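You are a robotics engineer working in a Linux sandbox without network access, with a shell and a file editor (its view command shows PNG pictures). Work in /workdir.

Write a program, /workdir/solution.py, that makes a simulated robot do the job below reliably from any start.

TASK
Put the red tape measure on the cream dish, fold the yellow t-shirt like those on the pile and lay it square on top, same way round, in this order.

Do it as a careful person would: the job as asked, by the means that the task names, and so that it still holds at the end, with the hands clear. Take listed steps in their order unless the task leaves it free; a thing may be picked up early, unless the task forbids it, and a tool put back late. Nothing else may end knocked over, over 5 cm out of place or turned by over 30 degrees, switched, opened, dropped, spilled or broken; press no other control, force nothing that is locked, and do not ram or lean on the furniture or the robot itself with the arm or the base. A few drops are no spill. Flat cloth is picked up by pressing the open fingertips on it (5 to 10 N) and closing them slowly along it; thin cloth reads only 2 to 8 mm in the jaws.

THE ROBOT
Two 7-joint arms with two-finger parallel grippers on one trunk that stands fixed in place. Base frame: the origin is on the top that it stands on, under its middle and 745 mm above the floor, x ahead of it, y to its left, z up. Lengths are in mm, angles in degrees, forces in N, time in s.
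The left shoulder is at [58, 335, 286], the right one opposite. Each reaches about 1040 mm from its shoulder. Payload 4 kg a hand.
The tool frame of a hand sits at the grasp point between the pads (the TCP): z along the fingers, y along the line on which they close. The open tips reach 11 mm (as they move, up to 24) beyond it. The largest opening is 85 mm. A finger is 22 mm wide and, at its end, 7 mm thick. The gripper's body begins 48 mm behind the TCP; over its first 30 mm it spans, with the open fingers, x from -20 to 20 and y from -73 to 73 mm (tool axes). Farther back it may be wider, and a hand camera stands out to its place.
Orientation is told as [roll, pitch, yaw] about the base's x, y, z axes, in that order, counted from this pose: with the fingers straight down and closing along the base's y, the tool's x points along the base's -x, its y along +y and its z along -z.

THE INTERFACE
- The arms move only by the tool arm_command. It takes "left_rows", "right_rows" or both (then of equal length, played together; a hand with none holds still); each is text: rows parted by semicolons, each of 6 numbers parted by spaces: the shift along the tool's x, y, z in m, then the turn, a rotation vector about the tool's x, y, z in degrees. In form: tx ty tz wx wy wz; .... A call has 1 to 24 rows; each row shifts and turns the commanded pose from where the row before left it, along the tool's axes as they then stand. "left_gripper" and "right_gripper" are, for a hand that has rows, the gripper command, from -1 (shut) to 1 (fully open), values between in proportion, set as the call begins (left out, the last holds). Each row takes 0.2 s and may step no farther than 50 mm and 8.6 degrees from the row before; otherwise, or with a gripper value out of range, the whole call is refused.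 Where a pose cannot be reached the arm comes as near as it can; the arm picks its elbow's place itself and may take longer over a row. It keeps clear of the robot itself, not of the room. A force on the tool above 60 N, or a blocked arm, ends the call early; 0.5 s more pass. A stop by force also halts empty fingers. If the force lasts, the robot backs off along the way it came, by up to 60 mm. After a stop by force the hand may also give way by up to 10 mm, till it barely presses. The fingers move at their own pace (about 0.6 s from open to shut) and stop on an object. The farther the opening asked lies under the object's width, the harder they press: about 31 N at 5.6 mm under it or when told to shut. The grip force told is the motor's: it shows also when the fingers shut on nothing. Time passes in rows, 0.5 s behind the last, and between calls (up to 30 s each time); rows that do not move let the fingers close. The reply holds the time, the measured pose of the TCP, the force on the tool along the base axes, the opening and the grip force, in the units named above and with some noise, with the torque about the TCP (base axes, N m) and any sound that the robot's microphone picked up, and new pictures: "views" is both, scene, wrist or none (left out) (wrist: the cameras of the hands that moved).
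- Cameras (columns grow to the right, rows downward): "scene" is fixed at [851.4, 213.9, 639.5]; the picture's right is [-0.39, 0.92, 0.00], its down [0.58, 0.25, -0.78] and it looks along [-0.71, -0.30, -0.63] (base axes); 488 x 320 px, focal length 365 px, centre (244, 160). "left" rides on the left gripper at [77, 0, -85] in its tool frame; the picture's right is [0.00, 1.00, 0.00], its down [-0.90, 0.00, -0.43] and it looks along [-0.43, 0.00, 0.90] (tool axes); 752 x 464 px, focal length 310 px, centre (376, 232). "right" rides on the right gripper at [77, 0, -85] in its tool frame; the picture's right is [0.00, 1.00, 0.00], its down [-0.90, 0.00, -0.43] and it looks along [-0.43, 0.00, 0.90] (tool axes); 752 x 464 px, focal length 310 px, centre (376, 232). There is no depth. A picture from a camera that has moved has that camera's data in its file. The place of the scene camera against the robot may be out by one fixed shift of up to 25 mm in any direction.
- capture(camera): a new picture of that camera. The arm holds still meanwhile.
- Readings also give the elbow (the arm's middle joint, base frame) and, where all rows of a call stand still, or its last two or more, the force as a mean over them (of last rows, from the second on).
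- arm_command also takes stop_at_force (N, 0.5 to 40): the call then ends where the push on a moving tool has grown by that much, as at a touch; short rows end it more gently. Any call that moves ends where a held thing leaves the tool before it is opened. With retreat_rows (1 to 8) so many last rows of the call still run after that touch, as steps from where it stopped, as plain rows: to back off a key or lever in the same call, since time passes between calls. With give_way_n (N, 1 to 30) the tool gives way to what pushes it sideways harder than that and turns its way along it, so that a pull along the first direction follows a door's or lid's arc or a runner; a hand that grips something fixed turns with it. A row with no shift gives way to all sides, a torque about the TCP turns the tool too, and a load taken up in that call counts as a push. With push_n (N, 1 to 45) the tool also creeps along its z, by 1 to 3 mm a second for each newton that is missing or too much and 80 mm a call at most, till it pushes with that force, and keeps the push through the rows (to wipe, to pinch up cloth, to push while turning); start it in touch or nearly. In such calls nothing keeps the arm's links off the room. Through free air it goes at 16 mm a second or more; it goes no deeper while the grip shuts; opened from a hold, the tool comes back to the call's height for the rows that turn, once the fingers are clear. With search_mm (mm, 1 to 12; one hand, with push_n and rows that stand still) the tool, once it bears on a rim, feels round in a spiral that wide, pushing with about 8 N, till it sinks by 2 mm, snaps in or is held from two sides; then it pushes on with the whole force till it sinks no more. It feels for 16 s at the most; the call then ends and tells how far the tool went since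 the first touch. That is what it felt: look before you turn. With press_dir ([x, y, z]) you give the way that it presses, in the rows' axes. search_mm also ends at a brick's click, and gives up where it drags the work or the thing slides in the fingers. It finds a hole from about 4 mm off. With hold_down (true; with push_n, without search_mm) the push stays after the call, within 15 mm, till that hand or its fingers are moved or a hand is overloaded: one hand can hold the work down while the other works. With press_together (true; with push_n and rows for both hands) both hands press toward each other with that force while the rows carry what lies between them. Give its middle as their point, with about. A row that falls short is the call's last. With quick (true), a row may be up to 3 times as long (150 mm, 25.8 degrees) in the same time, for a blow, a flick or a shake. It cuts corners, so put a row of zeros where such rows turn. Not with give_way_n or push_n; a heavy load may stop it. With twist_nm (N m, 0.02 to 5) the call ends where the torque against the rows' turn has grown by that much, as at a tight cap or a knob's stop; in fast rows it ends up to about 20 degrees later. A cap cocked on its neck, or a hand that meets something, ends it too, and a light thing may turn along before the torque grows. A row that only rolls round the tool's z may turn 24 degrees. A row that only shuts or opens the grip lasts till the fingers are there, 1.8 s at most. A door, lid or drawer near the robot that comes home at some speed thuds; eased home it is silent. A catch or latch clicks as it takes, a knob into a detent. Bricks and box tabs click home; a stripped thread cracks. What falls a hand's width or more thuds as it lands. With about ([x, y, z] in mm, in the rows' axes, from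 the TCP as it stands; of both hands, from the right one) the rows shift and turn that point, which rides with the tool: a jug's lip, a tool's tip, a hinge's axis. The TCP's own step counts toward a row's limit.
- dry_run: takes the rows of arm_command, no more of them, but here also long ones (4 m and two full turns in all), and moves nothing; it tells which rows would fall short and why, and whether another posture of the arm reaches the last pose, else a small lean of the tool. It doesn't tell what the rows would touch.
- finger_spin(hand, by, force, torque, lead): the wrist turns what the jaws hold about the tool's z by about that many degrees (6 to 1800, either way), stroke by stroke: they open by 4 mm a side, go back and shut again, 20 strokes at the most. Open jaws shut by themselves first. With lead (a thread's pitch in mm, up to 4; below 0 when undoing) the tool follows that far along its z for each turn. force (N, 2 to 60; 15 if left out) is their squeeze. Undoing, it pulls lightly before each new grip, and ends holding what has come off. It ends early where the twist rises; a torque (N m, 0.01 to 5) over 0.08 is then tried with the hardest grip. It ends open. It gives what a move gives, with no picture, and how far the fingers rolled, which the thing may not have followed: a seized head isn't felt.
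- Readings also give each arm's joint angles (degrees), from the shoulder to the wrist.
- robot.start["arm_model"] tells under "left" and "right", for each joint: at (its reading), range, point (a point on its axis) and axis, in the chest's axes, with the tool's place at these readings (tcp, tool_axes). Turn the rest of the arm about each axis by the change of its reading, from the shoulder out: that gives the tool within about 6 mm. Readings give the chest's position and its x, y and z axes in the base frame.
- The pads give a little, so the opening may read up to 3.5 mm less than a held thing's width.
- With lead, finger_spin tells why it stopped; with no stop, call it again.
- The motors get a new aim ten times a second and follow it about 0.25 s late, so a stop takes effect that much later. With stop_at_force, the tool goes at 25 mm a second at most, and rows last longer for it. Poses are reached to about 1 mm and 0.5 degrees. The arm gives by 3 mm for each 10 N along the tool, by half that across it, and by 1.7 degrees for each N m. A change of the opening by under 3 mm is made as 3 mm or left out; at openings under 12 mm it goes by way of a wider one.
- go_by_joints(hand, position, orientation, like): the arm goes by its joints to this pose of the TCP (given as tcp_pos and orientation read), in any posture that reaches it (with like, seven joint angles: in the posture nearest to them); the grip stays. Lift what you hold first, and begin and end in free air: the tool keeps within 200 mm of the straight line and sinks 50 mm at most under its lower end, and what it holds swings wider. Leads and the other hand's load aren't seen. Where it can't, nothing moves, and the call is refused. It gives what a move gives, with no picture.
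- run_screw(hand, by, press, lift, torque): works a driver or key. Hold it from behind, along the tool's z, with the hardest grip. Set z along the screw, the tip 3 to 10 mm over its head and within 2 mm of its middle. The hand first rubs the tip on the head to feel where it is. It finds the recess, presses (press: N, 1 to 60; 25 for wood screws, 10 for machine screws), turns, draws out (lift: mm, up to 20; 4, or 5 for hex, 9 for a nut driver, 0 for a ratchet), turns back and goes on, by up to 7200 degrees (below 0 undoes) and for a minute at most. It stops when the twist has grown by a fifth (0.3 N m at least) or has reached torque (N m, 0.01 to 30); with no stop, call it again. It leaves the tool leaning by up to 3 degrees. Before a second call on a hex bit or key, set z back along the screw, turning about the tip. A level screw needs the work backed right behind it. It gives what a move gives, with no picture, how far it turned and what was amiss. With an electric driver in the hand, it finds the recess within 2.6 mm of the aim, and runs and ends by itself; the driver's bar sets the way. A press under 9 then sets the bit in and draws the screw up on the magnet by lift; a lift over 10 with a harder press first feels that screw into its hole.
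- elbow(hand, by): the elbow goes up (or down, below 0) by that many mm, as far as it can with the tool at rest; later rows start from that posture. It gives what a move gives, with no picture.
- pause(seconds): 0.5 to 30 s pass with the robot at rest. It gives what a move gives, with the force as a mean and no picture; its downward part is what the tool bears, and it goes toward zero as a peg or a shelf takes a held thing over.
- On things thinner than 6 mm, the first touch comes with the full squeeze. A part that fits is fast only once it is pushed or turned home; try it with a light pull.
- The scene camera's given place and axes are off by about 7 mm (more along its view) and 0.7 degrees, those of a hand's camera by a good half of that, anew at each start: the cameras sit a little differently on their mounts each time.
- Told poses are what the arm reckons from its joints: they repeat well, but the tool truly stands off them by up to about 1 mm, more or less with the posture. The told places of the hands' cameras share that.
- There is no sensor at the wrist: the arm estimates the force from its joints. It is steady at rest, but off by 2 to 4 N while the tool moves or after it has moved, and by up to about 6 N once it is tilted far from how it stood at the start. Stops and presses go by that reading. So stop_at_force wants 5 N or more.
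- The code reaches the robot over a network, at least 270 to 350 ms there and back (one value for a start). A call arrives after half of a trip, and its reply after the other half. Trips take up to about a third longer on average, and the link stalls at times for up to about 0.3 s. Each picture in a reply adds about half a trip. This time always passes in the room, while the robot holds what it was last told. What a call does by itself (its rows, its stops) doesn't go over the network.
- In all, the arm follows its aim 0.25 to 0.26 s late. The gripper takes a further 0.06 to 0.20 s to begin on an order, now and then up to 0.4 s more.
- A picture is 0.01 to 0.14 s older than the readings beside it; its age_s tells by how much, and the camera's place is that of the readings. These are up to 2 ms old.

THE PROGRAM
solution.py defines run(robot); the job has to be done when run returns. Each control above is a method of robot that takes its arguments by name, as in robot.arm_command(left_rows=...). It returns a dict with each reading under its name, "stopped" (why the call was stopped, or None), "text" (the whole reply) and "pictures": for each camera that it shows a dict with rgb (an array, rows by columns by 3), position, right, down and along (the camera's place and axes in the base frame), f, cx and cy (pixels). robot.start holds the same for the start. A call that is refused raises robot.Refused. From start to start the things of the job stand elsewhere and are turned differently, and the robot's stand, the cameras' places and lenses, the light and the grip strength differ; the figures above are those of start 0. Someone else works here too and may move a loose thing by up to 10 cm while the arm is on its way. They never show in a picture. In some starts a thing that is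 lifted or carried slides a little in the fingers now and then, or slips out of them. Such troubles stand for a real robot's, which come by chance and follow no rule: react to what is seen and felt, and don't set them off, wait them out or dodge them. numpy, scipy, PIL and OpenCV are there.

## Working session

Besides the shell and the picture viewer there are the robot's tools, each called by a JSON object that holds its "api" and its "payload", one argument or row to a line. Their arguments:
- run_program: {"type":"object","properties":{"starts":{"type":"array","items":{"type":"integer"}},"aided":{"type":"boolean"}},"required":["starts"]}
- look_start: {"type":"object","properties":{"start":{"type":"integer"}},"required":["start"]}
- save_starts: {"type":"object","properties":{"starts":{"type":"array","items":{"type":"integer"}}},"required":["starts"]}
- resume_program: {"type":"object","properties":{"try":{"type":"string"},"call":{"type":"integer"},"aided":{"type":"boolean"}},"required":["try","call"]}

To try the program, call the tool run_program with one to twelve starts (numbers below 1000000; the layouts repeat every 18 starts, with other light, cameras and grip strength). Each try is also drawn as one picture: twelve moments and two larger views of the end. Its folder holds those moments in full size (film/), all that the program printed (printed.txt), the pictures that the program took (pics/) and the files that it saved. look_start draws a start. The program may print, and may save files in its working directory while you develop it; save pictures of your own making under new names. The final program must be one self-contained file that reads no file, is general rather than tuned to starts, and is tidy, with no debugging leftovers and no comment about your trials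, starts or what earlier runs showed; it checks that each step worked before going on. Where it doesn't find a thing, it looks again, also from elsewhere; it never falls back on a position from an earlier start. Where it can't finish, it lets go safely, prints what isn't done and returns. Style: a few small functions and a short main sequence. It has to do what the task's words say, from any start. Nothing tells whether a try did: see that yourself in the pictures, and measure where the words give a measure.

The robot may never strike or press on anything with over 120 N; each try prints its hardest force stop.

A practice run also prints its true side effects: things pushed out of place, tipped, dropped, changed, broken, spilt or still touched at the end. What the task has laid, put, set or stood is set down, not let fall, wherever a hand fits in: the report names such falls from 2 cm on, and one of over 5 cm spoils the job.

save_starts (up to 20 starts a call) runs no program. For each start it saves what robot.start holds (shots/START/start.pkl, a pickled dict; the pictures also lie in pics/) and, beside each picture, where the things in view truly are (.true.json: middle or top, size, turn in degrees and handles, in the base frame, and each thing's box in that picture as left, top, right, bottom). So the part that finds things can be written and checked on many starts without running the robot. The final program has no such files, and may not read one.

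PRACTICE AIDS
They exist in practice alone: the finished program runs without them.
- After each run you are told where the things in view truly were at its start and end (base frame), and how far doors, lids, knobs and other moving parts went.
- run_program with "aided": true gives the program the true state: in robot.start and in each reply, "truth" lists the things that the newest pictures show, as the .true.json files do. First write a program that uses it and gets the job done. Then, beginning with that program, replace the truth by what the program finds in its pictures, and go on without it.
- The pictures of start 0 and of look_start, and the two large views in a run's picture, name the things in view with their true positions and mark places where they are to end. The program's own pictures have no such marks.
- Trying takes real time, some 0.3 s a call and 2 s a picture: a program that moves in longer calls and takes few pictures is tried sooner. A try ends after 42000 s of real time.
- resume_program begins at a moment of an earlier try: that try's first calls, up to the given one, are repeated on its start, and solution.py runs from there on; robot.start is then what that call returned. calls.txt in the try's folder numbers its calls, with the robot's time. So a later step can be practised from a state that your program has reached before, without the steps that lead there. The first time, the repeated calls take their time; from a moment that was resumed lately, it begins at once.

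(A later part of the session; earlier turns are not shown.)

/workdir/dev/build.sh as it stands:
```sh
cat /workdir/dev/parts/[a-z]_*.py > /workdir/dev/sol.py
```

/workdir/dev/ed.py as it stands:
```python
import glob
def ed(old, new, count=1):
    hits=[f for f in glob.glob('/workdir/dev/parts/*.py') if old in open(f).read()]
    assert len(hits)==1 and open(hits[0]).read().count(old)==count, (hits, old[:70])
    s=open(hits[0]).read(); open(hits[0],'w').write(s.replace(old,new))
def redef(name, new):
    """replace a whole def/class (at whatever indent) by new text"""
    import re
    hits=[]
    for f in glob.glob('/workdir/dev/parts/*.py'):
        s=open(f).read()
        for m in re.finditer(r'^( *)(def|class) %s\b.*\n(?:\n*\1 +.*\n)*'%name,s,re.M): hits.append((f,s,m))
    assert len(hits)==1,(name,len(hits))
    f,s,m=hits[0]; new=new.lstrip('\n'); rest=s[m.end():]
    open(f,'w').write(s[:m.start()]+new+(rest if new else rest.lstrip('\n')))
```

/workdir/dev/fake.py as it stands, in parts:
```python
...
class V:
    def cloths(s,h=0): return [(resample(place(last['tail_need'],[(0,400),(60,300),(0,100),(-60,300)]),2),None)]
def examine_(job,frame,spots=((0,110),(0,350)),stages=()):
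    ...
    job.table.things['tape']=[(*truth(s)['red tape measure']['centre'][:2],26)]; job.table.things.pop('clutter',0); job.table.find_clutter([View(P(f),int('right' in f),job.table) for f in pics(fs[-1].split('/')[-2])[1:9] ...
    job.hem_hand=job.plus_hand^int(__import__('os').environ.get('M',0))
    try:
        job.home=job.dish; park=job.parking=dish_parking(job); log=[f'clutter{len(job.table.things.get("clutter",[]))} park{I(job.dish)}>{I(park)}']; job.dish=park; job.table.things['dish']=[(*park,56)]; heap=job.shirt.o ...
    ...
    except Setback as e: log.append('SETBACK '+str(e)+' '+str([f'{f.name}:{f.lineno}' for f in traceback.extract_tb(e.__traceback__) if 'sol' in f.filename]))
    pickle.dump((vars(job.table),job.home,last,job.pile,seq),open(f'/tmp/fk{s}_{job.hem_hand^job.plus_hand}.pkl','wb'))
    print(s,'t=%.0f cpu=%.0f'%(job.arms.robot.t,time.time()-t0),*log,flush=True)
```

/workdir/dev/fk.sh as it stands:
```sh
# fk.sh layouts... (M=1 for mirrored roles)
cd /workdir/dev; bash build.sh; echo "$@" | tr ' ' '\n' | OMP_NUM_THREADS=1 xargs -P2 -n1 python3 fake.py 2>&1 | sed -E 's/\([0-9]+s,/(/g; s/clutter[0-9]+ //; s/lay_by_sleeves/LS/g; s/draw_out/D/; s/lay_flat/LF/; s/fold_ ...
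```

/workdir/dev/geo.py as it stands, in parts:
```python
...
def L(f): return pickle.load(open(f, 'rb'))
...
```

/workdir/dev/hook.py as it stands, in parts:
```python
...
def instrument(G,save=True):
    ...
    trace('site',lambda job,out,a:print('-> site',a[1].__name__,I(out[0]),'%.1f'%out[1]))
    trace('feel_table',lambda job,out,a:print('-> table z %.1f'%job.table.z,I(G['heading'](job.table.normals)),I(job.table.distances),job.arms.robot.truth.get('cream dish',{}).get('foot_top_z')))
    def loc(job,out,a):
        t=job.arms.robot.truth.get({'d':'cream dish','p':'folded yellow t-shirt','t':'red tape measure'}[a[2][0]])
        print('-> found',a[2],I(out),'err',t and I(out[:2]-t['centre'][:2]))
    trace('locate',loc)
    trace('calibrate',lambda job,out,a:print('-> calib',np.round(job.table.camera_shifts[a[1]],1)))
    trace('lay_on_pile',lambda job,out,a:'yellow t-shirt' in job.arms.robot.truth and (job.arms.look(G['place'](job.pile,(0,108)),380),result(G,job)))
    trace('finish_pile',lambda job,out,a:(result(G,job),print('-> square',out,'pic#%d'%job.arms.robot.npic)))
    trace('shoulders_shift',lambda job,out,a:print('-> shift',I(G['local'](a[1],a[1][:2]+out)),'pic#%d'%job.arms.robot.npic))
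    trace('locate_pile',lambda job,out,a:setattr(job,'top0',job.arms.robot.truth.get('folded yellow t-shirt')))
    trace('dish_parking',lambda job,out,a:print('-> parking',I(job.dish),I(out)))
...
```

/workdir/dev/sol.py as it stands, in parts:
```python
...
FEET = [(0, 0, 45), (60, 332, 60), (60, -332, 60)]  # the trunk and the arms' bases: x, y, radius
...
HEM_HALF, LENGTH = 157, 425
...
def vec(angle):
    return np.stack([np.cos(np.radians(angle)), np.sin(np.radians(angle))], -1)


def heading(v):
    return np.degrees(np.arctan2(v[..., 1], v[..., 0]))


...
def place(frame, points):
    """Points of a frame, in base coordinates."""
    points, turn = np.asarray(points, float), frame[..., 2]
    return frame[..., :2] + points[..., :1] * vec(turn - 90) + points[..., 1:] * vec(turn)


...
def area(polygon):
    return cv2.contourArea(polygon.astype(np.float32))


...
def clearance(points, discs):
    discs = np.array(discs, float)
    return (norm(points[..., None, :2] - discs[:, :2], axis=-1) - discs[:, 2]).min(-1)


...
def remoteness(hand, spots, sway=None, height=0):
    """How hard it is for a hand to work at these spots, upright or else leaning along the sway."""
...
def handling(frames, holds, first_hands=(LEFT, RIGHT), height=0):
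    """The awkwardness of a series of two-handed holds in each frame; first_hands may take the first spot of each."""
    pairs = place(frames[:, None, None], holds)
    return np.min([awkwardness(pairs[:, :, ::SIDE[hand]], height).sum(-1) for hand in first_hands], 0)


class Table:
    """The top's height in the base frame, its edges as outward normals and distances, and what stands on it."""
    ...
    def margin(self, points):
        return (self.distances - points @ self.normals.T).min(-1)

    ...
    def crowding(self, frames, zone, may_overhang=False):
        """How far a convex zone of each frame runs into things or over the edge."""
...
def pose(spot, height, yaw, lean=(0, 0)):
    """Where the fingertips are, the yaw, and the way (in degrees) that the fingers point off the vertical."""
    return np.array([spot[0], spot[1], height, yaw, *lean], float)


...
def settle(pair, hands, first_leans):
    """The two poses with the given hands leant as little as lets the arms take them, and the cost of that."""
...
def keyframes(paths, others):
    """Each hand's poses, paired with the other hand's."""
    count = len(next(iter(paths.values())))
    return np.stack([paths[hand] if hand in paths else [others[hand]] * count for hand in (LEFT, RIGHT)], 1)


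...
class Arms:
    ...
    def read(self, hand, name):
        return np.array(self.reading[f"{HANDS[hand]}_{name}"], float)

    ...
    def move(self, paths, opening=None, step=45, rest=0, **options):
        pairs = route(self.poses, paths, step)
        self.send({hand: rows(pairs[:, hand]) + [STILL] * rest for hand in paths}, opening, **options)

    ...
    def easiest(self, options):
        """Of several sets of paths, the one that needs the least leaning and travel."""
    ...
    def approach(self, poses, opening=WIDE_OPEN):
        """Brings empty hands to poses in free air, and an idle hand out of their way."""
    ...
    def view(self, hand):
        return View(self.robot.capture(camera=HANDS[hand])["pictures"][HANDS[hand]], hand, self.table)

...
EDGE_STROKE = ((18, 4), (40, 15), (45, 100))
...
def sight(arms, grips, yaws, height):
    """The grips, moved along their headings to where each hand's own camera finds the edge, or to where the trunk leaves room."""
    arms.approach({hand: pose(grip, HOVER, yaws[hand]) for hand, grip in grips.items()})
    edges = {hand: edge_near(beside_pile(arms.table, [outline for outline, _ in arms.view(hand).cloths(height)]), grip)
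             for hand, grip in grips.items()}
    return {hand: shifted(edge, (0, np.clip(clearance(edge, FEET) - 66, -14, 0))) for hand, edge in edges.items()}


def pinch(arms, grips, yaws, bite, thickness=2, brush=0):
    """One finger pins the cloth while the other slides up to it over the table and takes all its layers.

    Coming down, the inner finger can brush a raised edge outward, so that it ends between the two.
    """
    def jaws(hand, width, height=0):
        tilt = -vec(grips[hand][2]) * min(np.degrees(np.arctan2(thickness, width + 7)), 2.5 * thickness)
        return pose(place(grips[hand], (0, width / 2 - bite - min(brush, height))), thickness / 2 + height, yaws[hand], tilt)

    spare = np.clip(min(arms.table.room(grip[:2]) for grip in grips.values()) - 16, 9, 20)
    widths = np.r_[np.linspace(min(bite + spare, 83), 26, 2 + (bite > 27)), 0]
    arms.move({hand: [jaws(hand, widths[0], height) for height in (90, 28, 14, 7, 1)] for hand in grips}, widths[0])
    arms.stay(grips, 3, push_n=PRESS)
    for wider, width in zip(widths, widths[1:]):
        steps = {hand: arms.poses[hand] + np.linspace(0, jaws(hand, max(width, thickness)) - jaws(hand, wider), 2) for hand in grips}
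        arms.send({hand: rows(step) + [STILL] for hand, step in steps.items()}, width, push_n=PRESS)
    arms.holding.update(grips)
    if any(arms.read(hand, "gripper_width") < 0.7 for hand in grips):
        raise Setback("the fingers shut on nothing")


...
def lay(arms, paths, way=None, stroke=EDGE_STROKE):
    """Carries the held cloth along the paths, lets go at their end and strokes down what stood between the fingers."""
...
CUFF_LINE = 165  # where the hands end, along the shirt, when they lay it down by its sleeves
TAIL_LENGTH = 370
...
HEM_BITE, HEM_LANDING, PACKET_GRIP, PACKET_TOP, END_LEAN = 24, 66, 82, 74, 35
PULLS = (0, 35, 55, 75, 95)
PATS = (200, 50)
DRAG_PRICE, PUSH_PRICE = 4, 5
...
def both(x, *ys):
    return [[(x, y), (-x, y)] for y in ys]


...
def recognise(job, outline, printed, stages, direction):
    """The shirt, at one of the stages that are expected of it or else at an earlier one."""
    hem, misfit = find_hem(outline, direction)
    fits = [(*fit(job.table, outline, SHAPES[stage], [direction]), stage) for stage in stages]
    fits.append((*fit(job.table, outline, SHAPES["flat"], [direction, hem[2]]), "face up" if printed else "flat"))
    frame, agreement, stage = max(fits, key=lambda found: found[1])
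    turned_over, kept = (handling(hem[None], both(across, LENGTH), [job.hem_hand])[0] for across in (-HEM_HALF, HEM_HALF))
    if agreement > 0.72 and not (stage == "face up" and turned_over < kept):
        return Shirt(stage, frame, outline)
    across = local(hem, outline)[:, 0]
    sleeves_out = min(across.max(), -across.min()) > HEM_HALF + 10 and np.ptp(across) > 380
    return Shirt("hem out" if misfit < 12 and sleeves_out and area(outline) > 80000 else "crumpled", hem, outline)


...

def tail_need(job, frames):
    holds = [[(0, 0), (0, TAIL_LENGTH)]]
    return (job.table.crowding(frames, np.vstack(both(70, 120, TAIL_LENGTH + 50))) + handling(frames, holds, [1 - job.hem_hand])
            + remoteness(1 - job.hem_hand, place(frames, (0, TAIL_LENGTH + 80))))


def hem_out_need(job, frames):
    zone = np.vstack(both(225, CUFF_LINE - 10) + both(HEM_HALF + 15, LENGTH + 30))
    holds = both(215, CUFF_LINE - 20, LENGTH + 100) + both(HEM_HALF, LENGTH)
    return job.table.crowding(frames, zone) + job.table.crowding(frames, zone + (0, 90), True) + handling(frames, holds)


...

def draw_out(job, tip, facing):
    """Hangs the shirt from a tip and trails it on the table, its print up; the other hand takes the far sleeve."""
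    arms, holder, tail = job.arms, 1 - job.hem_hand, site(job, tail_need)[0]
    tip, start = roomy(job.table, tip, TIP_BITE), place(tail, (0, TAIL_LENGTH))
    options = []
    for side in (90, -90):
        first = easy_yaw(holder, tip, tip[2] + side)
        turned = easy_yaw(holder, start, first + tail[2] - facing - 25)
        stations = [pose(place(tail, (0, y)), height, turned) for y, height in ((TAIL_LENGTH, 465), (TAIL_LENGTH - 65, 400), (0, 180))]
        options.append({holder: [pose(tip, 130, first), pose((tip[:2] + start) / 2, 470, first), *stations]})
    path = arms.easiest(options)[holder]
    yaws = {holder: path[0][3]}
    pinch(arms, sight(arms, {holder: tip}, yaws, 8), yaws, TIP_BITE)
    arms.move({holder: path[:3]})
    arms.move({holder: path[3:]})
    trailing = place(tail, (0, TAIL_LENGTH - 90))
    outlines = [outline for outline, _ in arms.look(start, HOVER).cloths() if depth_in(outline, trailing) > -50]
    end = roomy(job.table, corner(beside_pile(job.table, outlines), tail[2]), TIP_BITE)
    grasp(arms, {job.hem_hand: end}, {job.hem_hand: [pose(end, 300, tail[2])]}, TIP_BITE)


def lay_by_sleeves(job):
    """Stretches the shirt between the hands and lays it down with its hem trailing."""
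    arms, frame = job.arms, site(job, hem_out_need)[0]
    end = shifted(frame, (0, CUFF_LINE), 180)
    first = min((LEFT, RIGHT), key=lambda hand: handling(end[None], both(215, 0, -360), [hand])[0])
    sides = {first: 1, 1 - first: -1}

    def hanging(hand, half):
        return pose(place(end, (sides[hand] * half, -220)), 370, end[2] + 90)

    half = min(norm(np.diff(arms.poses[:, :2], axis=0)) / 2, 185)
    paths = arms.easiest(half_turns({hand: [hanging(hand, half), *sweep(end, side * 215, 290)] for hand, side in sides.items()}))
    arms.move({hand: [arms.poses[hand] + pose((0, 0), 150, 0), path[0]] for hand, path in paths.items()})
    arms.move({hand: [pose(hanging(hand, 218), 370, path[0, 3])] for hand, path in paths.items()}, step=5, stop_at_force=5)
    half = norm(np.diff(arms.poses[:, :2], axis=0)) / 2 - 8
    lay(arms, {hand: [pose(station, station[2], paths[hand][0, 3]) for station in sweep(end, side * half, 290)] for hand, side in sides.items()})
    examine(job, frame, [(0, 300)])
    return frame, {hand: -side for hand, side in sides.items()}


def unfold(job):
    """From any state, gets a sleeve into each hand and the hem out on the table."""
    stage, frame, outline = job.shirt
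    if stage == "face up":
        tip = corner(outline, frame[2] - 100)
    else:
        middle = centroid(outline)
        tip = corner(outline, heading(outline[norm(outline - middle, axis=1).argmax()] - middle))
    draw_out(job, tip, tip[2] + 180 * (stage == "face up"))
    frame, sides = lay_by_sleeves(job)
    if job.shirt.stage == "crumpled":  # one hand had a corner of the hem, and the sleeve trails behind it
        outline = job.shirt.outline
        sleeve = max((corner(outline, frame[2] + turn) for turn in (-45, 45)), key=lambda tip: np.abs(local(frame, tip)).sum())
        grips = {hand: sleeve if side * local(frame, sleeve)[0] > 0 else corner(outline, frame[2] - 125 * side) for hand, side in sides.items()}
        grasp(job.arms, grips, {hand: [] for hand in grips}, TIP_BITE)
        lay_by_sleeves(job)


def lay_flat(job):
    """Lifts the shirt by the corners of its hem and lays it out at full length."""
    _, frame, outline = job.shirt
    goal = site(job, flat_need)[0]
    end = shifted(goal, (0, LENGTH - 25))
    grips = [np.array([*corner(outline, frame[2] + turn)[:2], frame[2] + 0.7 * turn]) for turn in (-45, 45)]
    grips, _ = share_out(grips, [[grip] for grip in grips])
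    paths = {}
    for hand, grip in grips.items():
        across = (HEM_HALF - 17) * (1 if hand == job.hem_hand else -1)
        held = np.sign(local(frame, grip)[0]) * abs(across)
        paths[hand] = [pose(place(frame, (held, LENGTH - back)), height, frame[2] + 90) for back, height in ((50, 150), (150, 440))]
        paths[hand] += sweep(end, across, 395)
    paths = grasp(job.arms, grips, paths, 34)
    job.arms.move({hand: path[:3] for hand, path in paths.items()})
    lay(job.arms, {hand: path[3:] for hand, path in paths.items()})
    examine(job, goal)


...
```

View /workdir/dev/v.png

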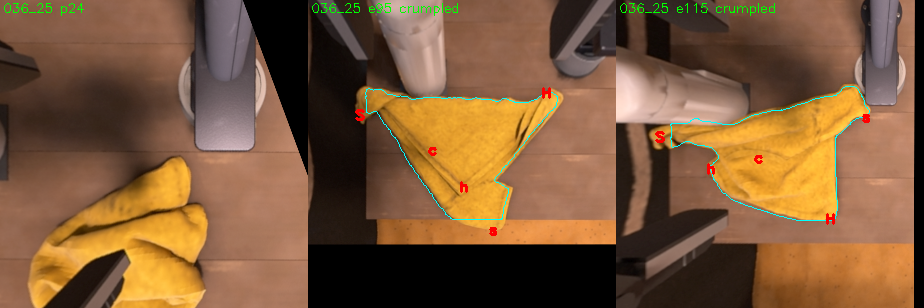

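```bash
cd /workdir/dev && sed -i 's/self.hem_hand = self.plus_hand = LEFT .*/self.plus_hand = LEFT  # the hand on the +x side of the shirt as it lies face down/; /job.hem_hand = job.plus_hand/d; s/hem_hand/plus_hand/g' parts/*.py && python3 - <<'E'
from ed import *
s=open('fake.py').read().replace("    job.hem_hand=job.plus_hand^int(__import__('os').environ.get('M',0))\n","").replace("{job.hem_hand^job.plus_hand}","0"); open('fake.py','w').write(s)
ed("def draw_out(job, tip, facing):","def draw_out(job, tip, face_up):")
ed("first + tail[2] - facing - 25)","first + tail[2] - tip[2] - 180 * face_up - 25)")
ed('draw_out(job, tip, tip[2] + 180 * (stage == "face up"))','draw_out(job, tip, stage == "face up")')
ed("clearance(edge, FEET) - 66","clearance(edge, FEET) - 72")
ed("""    arms.move({hand: [jaws(hand, widths[0], height) for height in (90, 28, 14, 7, 1)] for hand in grips}, widths[0])
""","""    shut = keyframes({hand: [jaws(hand, thickness)] for hand in grips}, arms.poses)[0]
    leans = settle(shut, grips, shut[:, 4:])[0] - shut
    arms.move({hand: [jaws(hand, widths[0], height) + leans[hand] for height in (90, 28, 14, 7, 1)] for hand in grips}, widths[0])
""")
ed("PULLS = (0, 35, 55, 75, 95)\n","PULLS, SLACKS = (0, 35, 55, 75, 95), (0, 50)\n")
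redef('tail_need','''
def tail_need(job, frames):
    holder, off_centre = 1 - job.plus_hand, norm(place(frames, (0, TAIL_LENGTH / 2)) - (350, 0), axis=-1)
    return (job.table.crowding(frames, np.vstack(both(70, 120, TAIL_LENGTH + 50))) + handling(frames, [[(0, 0), (0, TAIL_LENGTH)]], [holder])
            + remoteness(holder, place(frames, (0, TAIL_LENGTH + 80))) + off_centre / 1000)
''')
redef('hem_out_need','''
def trailing_need(job, frames, slack):
    """Where the table is shallow, the hands come back by the slack before they set the sleeves down."""
    zone = np.vstack(both(225, CUFF_LINE + slack - 10) + both(HEM_HALF + 15, LENGTH + 35))
    holds = both(215, CUFF_LINE - 20 + slack / 2, LENGTH + 100) + both(HEM_HALF, LENGTH)
    return job.table.crowding(frames, zone) + job.table.crowding(frames, zone + (0, 90), True) + handling(frames, holds) + slack / 10


def hem_out_need(job, frames):
    return np.min([trailing_need(job, frames, slack) for slack in SLACKS], 0)
''')
redef('sweep','''
def sweep(frame, across, hang, slack=0):
    """The path that lays hanging cloth out behind a hand, as far as the frame's x axis and back by the slack."""
    stations = ((hang + 70, hang + 25), (hang - 20, hang - 55), (0, 20 + slack) if slack else (40, 22), (slack, 6))
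    return [pose(place(frame, (across, -back)), height, frame[2] + 90) for back, height in stations]
''')
ed("""    lay(arms, {hand: [pose(station, station[2], paths[hand][0, 3]) for station in sweep(end, side * half, 290)] for hand, side in sides.items()})
""","""    slack = min(SLACKS, key=lambda slack: trailing_need(job, frame[None], slack)[0])
    paths = {hand: [pose(station, station[2], paths[hand][0, 3]) for station in sweep(end, side * half, 290, slack)] for hand, side in sides.items()}
    lay(arms, paths, stroke=[(0, 100)] if slack else EDGE_STROKE)
""")
ed("area(outline) > 80000","area(outline) > 72000")
ed("""        paths[hand] += sweep(end, across, 395)
""","""        paths[hand] += sweep(end, across, 395)
        if job.table.margin(paths[hand][-1][:2]) < 20:  # no table to stroke this corner down on
            paths[hand][-1][4:] = -END_LEAN * vec(goal[2])
""")
s=open('hook.py').read()
s=s.replace("print('-> square',out,'pic#%d'%job.arms.robot.npic)))","print('-> square',out,'pic#%d'%job.arms.robot.npic),G.get('SIDEVIEW') and side(G,job)))")
s+='''def side(G,job):
    opts=[]
    for x in (1,-1):
        for h in (0,1):
            for t in (0,180):
                sp=G['place'](job.pile,(x*175,108+(20 if t==0 else -20))); opts.append({h:[G['pose'](sp,85,G['easy_yaw'](h,sp,job.pile[2]+t),45*x*G['vec'](job.pile[2]+90))]})
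    (h,(p,)),=job.arms.easiest(opts).items()
    try:
        job.arms.approach({h:G['pose'](p,200,p[3])}); job.arms.move({h:[p+[0,0,80,0,0,0],p]}); job.arms.view(h); print('-> side pic#%d'%job.arms.robot.npic); job.arms.move({h:[G['pose'](p,200,p[3])]})
    except G['Setback'] as e: print('side view failed',e)
'''
open('hook.py','w').write(s)
E
bash fk.sh $(seq 0 17) | sed -E 's/cpu=[0-9]+ park\S+ //'
```

```text
0 tail[411,-175,109]:0 D(L9) hem_out[147,267,320]:0 LS(L9) flat[544,-126,138]:4 LF(L30) FS(L13) FS(L9) FH(L24) LP(L43)
1 tail[411,-175,109]:0 D(L9) hem_out[99,195,326]:0 LS(L17) flat[541,-151,137]:4 LF(L32) FS(L7) FS(L14) FH(L23) LP(L39)
2 tail[411,-175,109]:0 D(L9) hem_out[593,303,223]:1 LS(L7) flat[396,-174,112]:5 LF(L25) FS(L5) MR(L8) FS(L14) FH(L22) LP(L35)
3 tail[411,-175,109]:0 D(L9) hem_out[86,199,330]:0 LS(L14) flat[537,-127,137]:4 LF(L30) FS(L11) FS(L13) FH(L20) LP(L35)
4 tail[411,-175,109]:0 D(L10) hem_out[135,227,322]:0 LS(L10) flat[529,-87,137]:5 LF(L26) FS(L14) FS(L12) FH(L24) LP(L36)
5 tail[498,-115,142]:0 D(L10) hem_out[35,143,322]:6 LS(L15) flat[372,-166,120]:9 LF(L21) FS(L7) MR(L11) FS(L15) FH(L30) LP(L40)
6 tail[174,-59,18]:0 D(L17) hem_out[151,231,318]:0 LS(L12) flat[521,191,214]:1 LF(L30) FS(L12) FS(L6) FH(L25) LP(L48)
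7 tail[304,-426,114]:0 D(L12) hem_out[-74,-246,-3]:24 LS(L21) flat[323,-259,102]:27 LF(L35) FS(L22) MR(L17) FS(L15) MR(L14) FH(L22) LP(L51)
8 tail[427,-167,115]:0 D(L9) hem_out[151,283,318]:1 LS(L9) flat[424,-118,117]:6 LF(L22) FS(L6) MR(L8) FS(L11) FH(L24) LP(L39)
9 tail[518,-111,148]:0 D(L7) hem_out[147,271,322]:2 LS(L9) flat[335,-239,104]:13 LF(L29) FS(L21) MR(L20) FS(L12) MR(L8) FH(L29) LP(L39)
10 tail[335,-183,91]:0 D(L14) hem_out[-14,-322,0]:1 LS(L10) flat[355,-235,106]:10 LF(L30) FS(L21) MR(L16) FS(L14) MR(L8) FH(L18) LP(L40)
11 tail[411,-175,109]:0 D(L9) hem_out[90,219,331]:0 LS(L7) flat[529,-91,137]:5 LF(L26) FS(L14) FS(L12) FH(L22) LP(L39)
12 tail[411,-175,109]:0 D(L9) hem_out[119,183,320]:0 LS(L16) flat[456,-166,126]:5 LF(L27) FS(L5) FS(L23) FH(L18) LP(L35)
13 tail[427,-167,115]:0 D(L9) hem_out[94,279,331]:0 LS(L8) flat[444,-114,122]:6 LF(L23) FS(L6) FS(L15) MR(L8) FH(L26) LP(L39)
14 tail[261,-159,74]:0 D(L19) hem_out[119,359,310]:3 LS(L19) flat[408,-94,120]:7 LF(L21) FS(L10) FS(L14) MR(L10) FH(L31) LP(L39)
15 tail[472,-146,130]:0 D(L13) hem_out[164,342,312]:0 LS(L12) flat[432,-106,118]:6 LF(L21) FS(L6) FS(L13) MR(L8) FH(L25) LP(L42)
16 tail[371,-159,103]:0 D(L13) hem_out[151,323,314]:1 LS(L11) flat[505,-59,137]:6 LF(L21) FS(L16) MR(L11) FS(L8) FH(L28) LP(L40)
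17 tail[419,171,248]:0 D(L12) hem_out[106,258,-16]:0 LS(L12) flat[252,298,310]:5 LF(L13) FS(L6) MR(L9) FS(L10) FH(L11) LP(L48)
```

```bash
cd /workdir/dev && grep -hE "^-> shirt (flat|.*open|strip|packet) " /workdir/runs/03[78]_*/log.txt | awk '{for(i=1;i<=NF;i++) if($i=="agree") a[$3]=a[$3]" "$(i+1)} END{for(k in a) if (k!="crumpled" && k!="hem") print k, a[k]}' | sed 's/0\.//g; s/1\.00/100/g'; cat > t13.py <<'E'
import sys; sys.path.insert(0,'/workdir/dev')
from sol import *
from geo import *
class J: plus_hand=0
job=J(); tv,home,last,pile,seq=L('/tmp/fk7_0.pkl'); job.table=t=Table(); vars(t).update(tv); print(t.distances,heading(t.normals))
for f in ([-74,-246,-3],[-85,0,0],[-85,-30,0],[-75,-30,0]):
  for slack in (50,):
    F=np.array([f],float); zone = np.vstack(both(225, CUFF_LINE + slack - 10) + both(HEM_HALF + 15, LENGTH + 35))
    print(f,np.round([t.crowding(F,zone),t.crowding(F,zone+(0,90),True),*[handling(F,[h]) for h in both(215, CUFF_LINE - 20 + slack / 2, LENGTH + 100) + both(HEM_HALF, LENGTH)]],1).ravel())
E
python3 t13.py
```

```text
strip  100 99 97 99 100 82 100 100 100 100 99 100 100 99 100 99 99 96 100 100 98 100 100 100 99 100 100 100 100 100 100 100 100
flat  86 99 99 92 89 82 100 99 100 75 98 94 100 85 92 87 87 100 98 100 91 81 86 90
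minus  98 100 100 100 85 79 100 98 100 100 96 99 98 100 97 100 98 91 99 98 100 100 98 100 99
plus  90 85 85 99 99 80 85 98 92 87 86 99 80 85 86 88
face  00
packet  100 100 100 100 100 100 100 100 100 100 100 100 99 97 100 100 100 100 100 100 100 100 100 100 100
[ 367.  891. 1200.  455.] [  0.  90. 180. -90.]
[-74, -246, -3] [16.   0.   3.4  0.   0. ]
[-85, 0, 0] [ 4.3  0.  22.5  0.   0. ]
[-85, -30, 0] [ 5.1  0.  64.2  0.   0. ]
[-75, -30, 0] [ 9.4  0.  55.6  0.   0. ]
```

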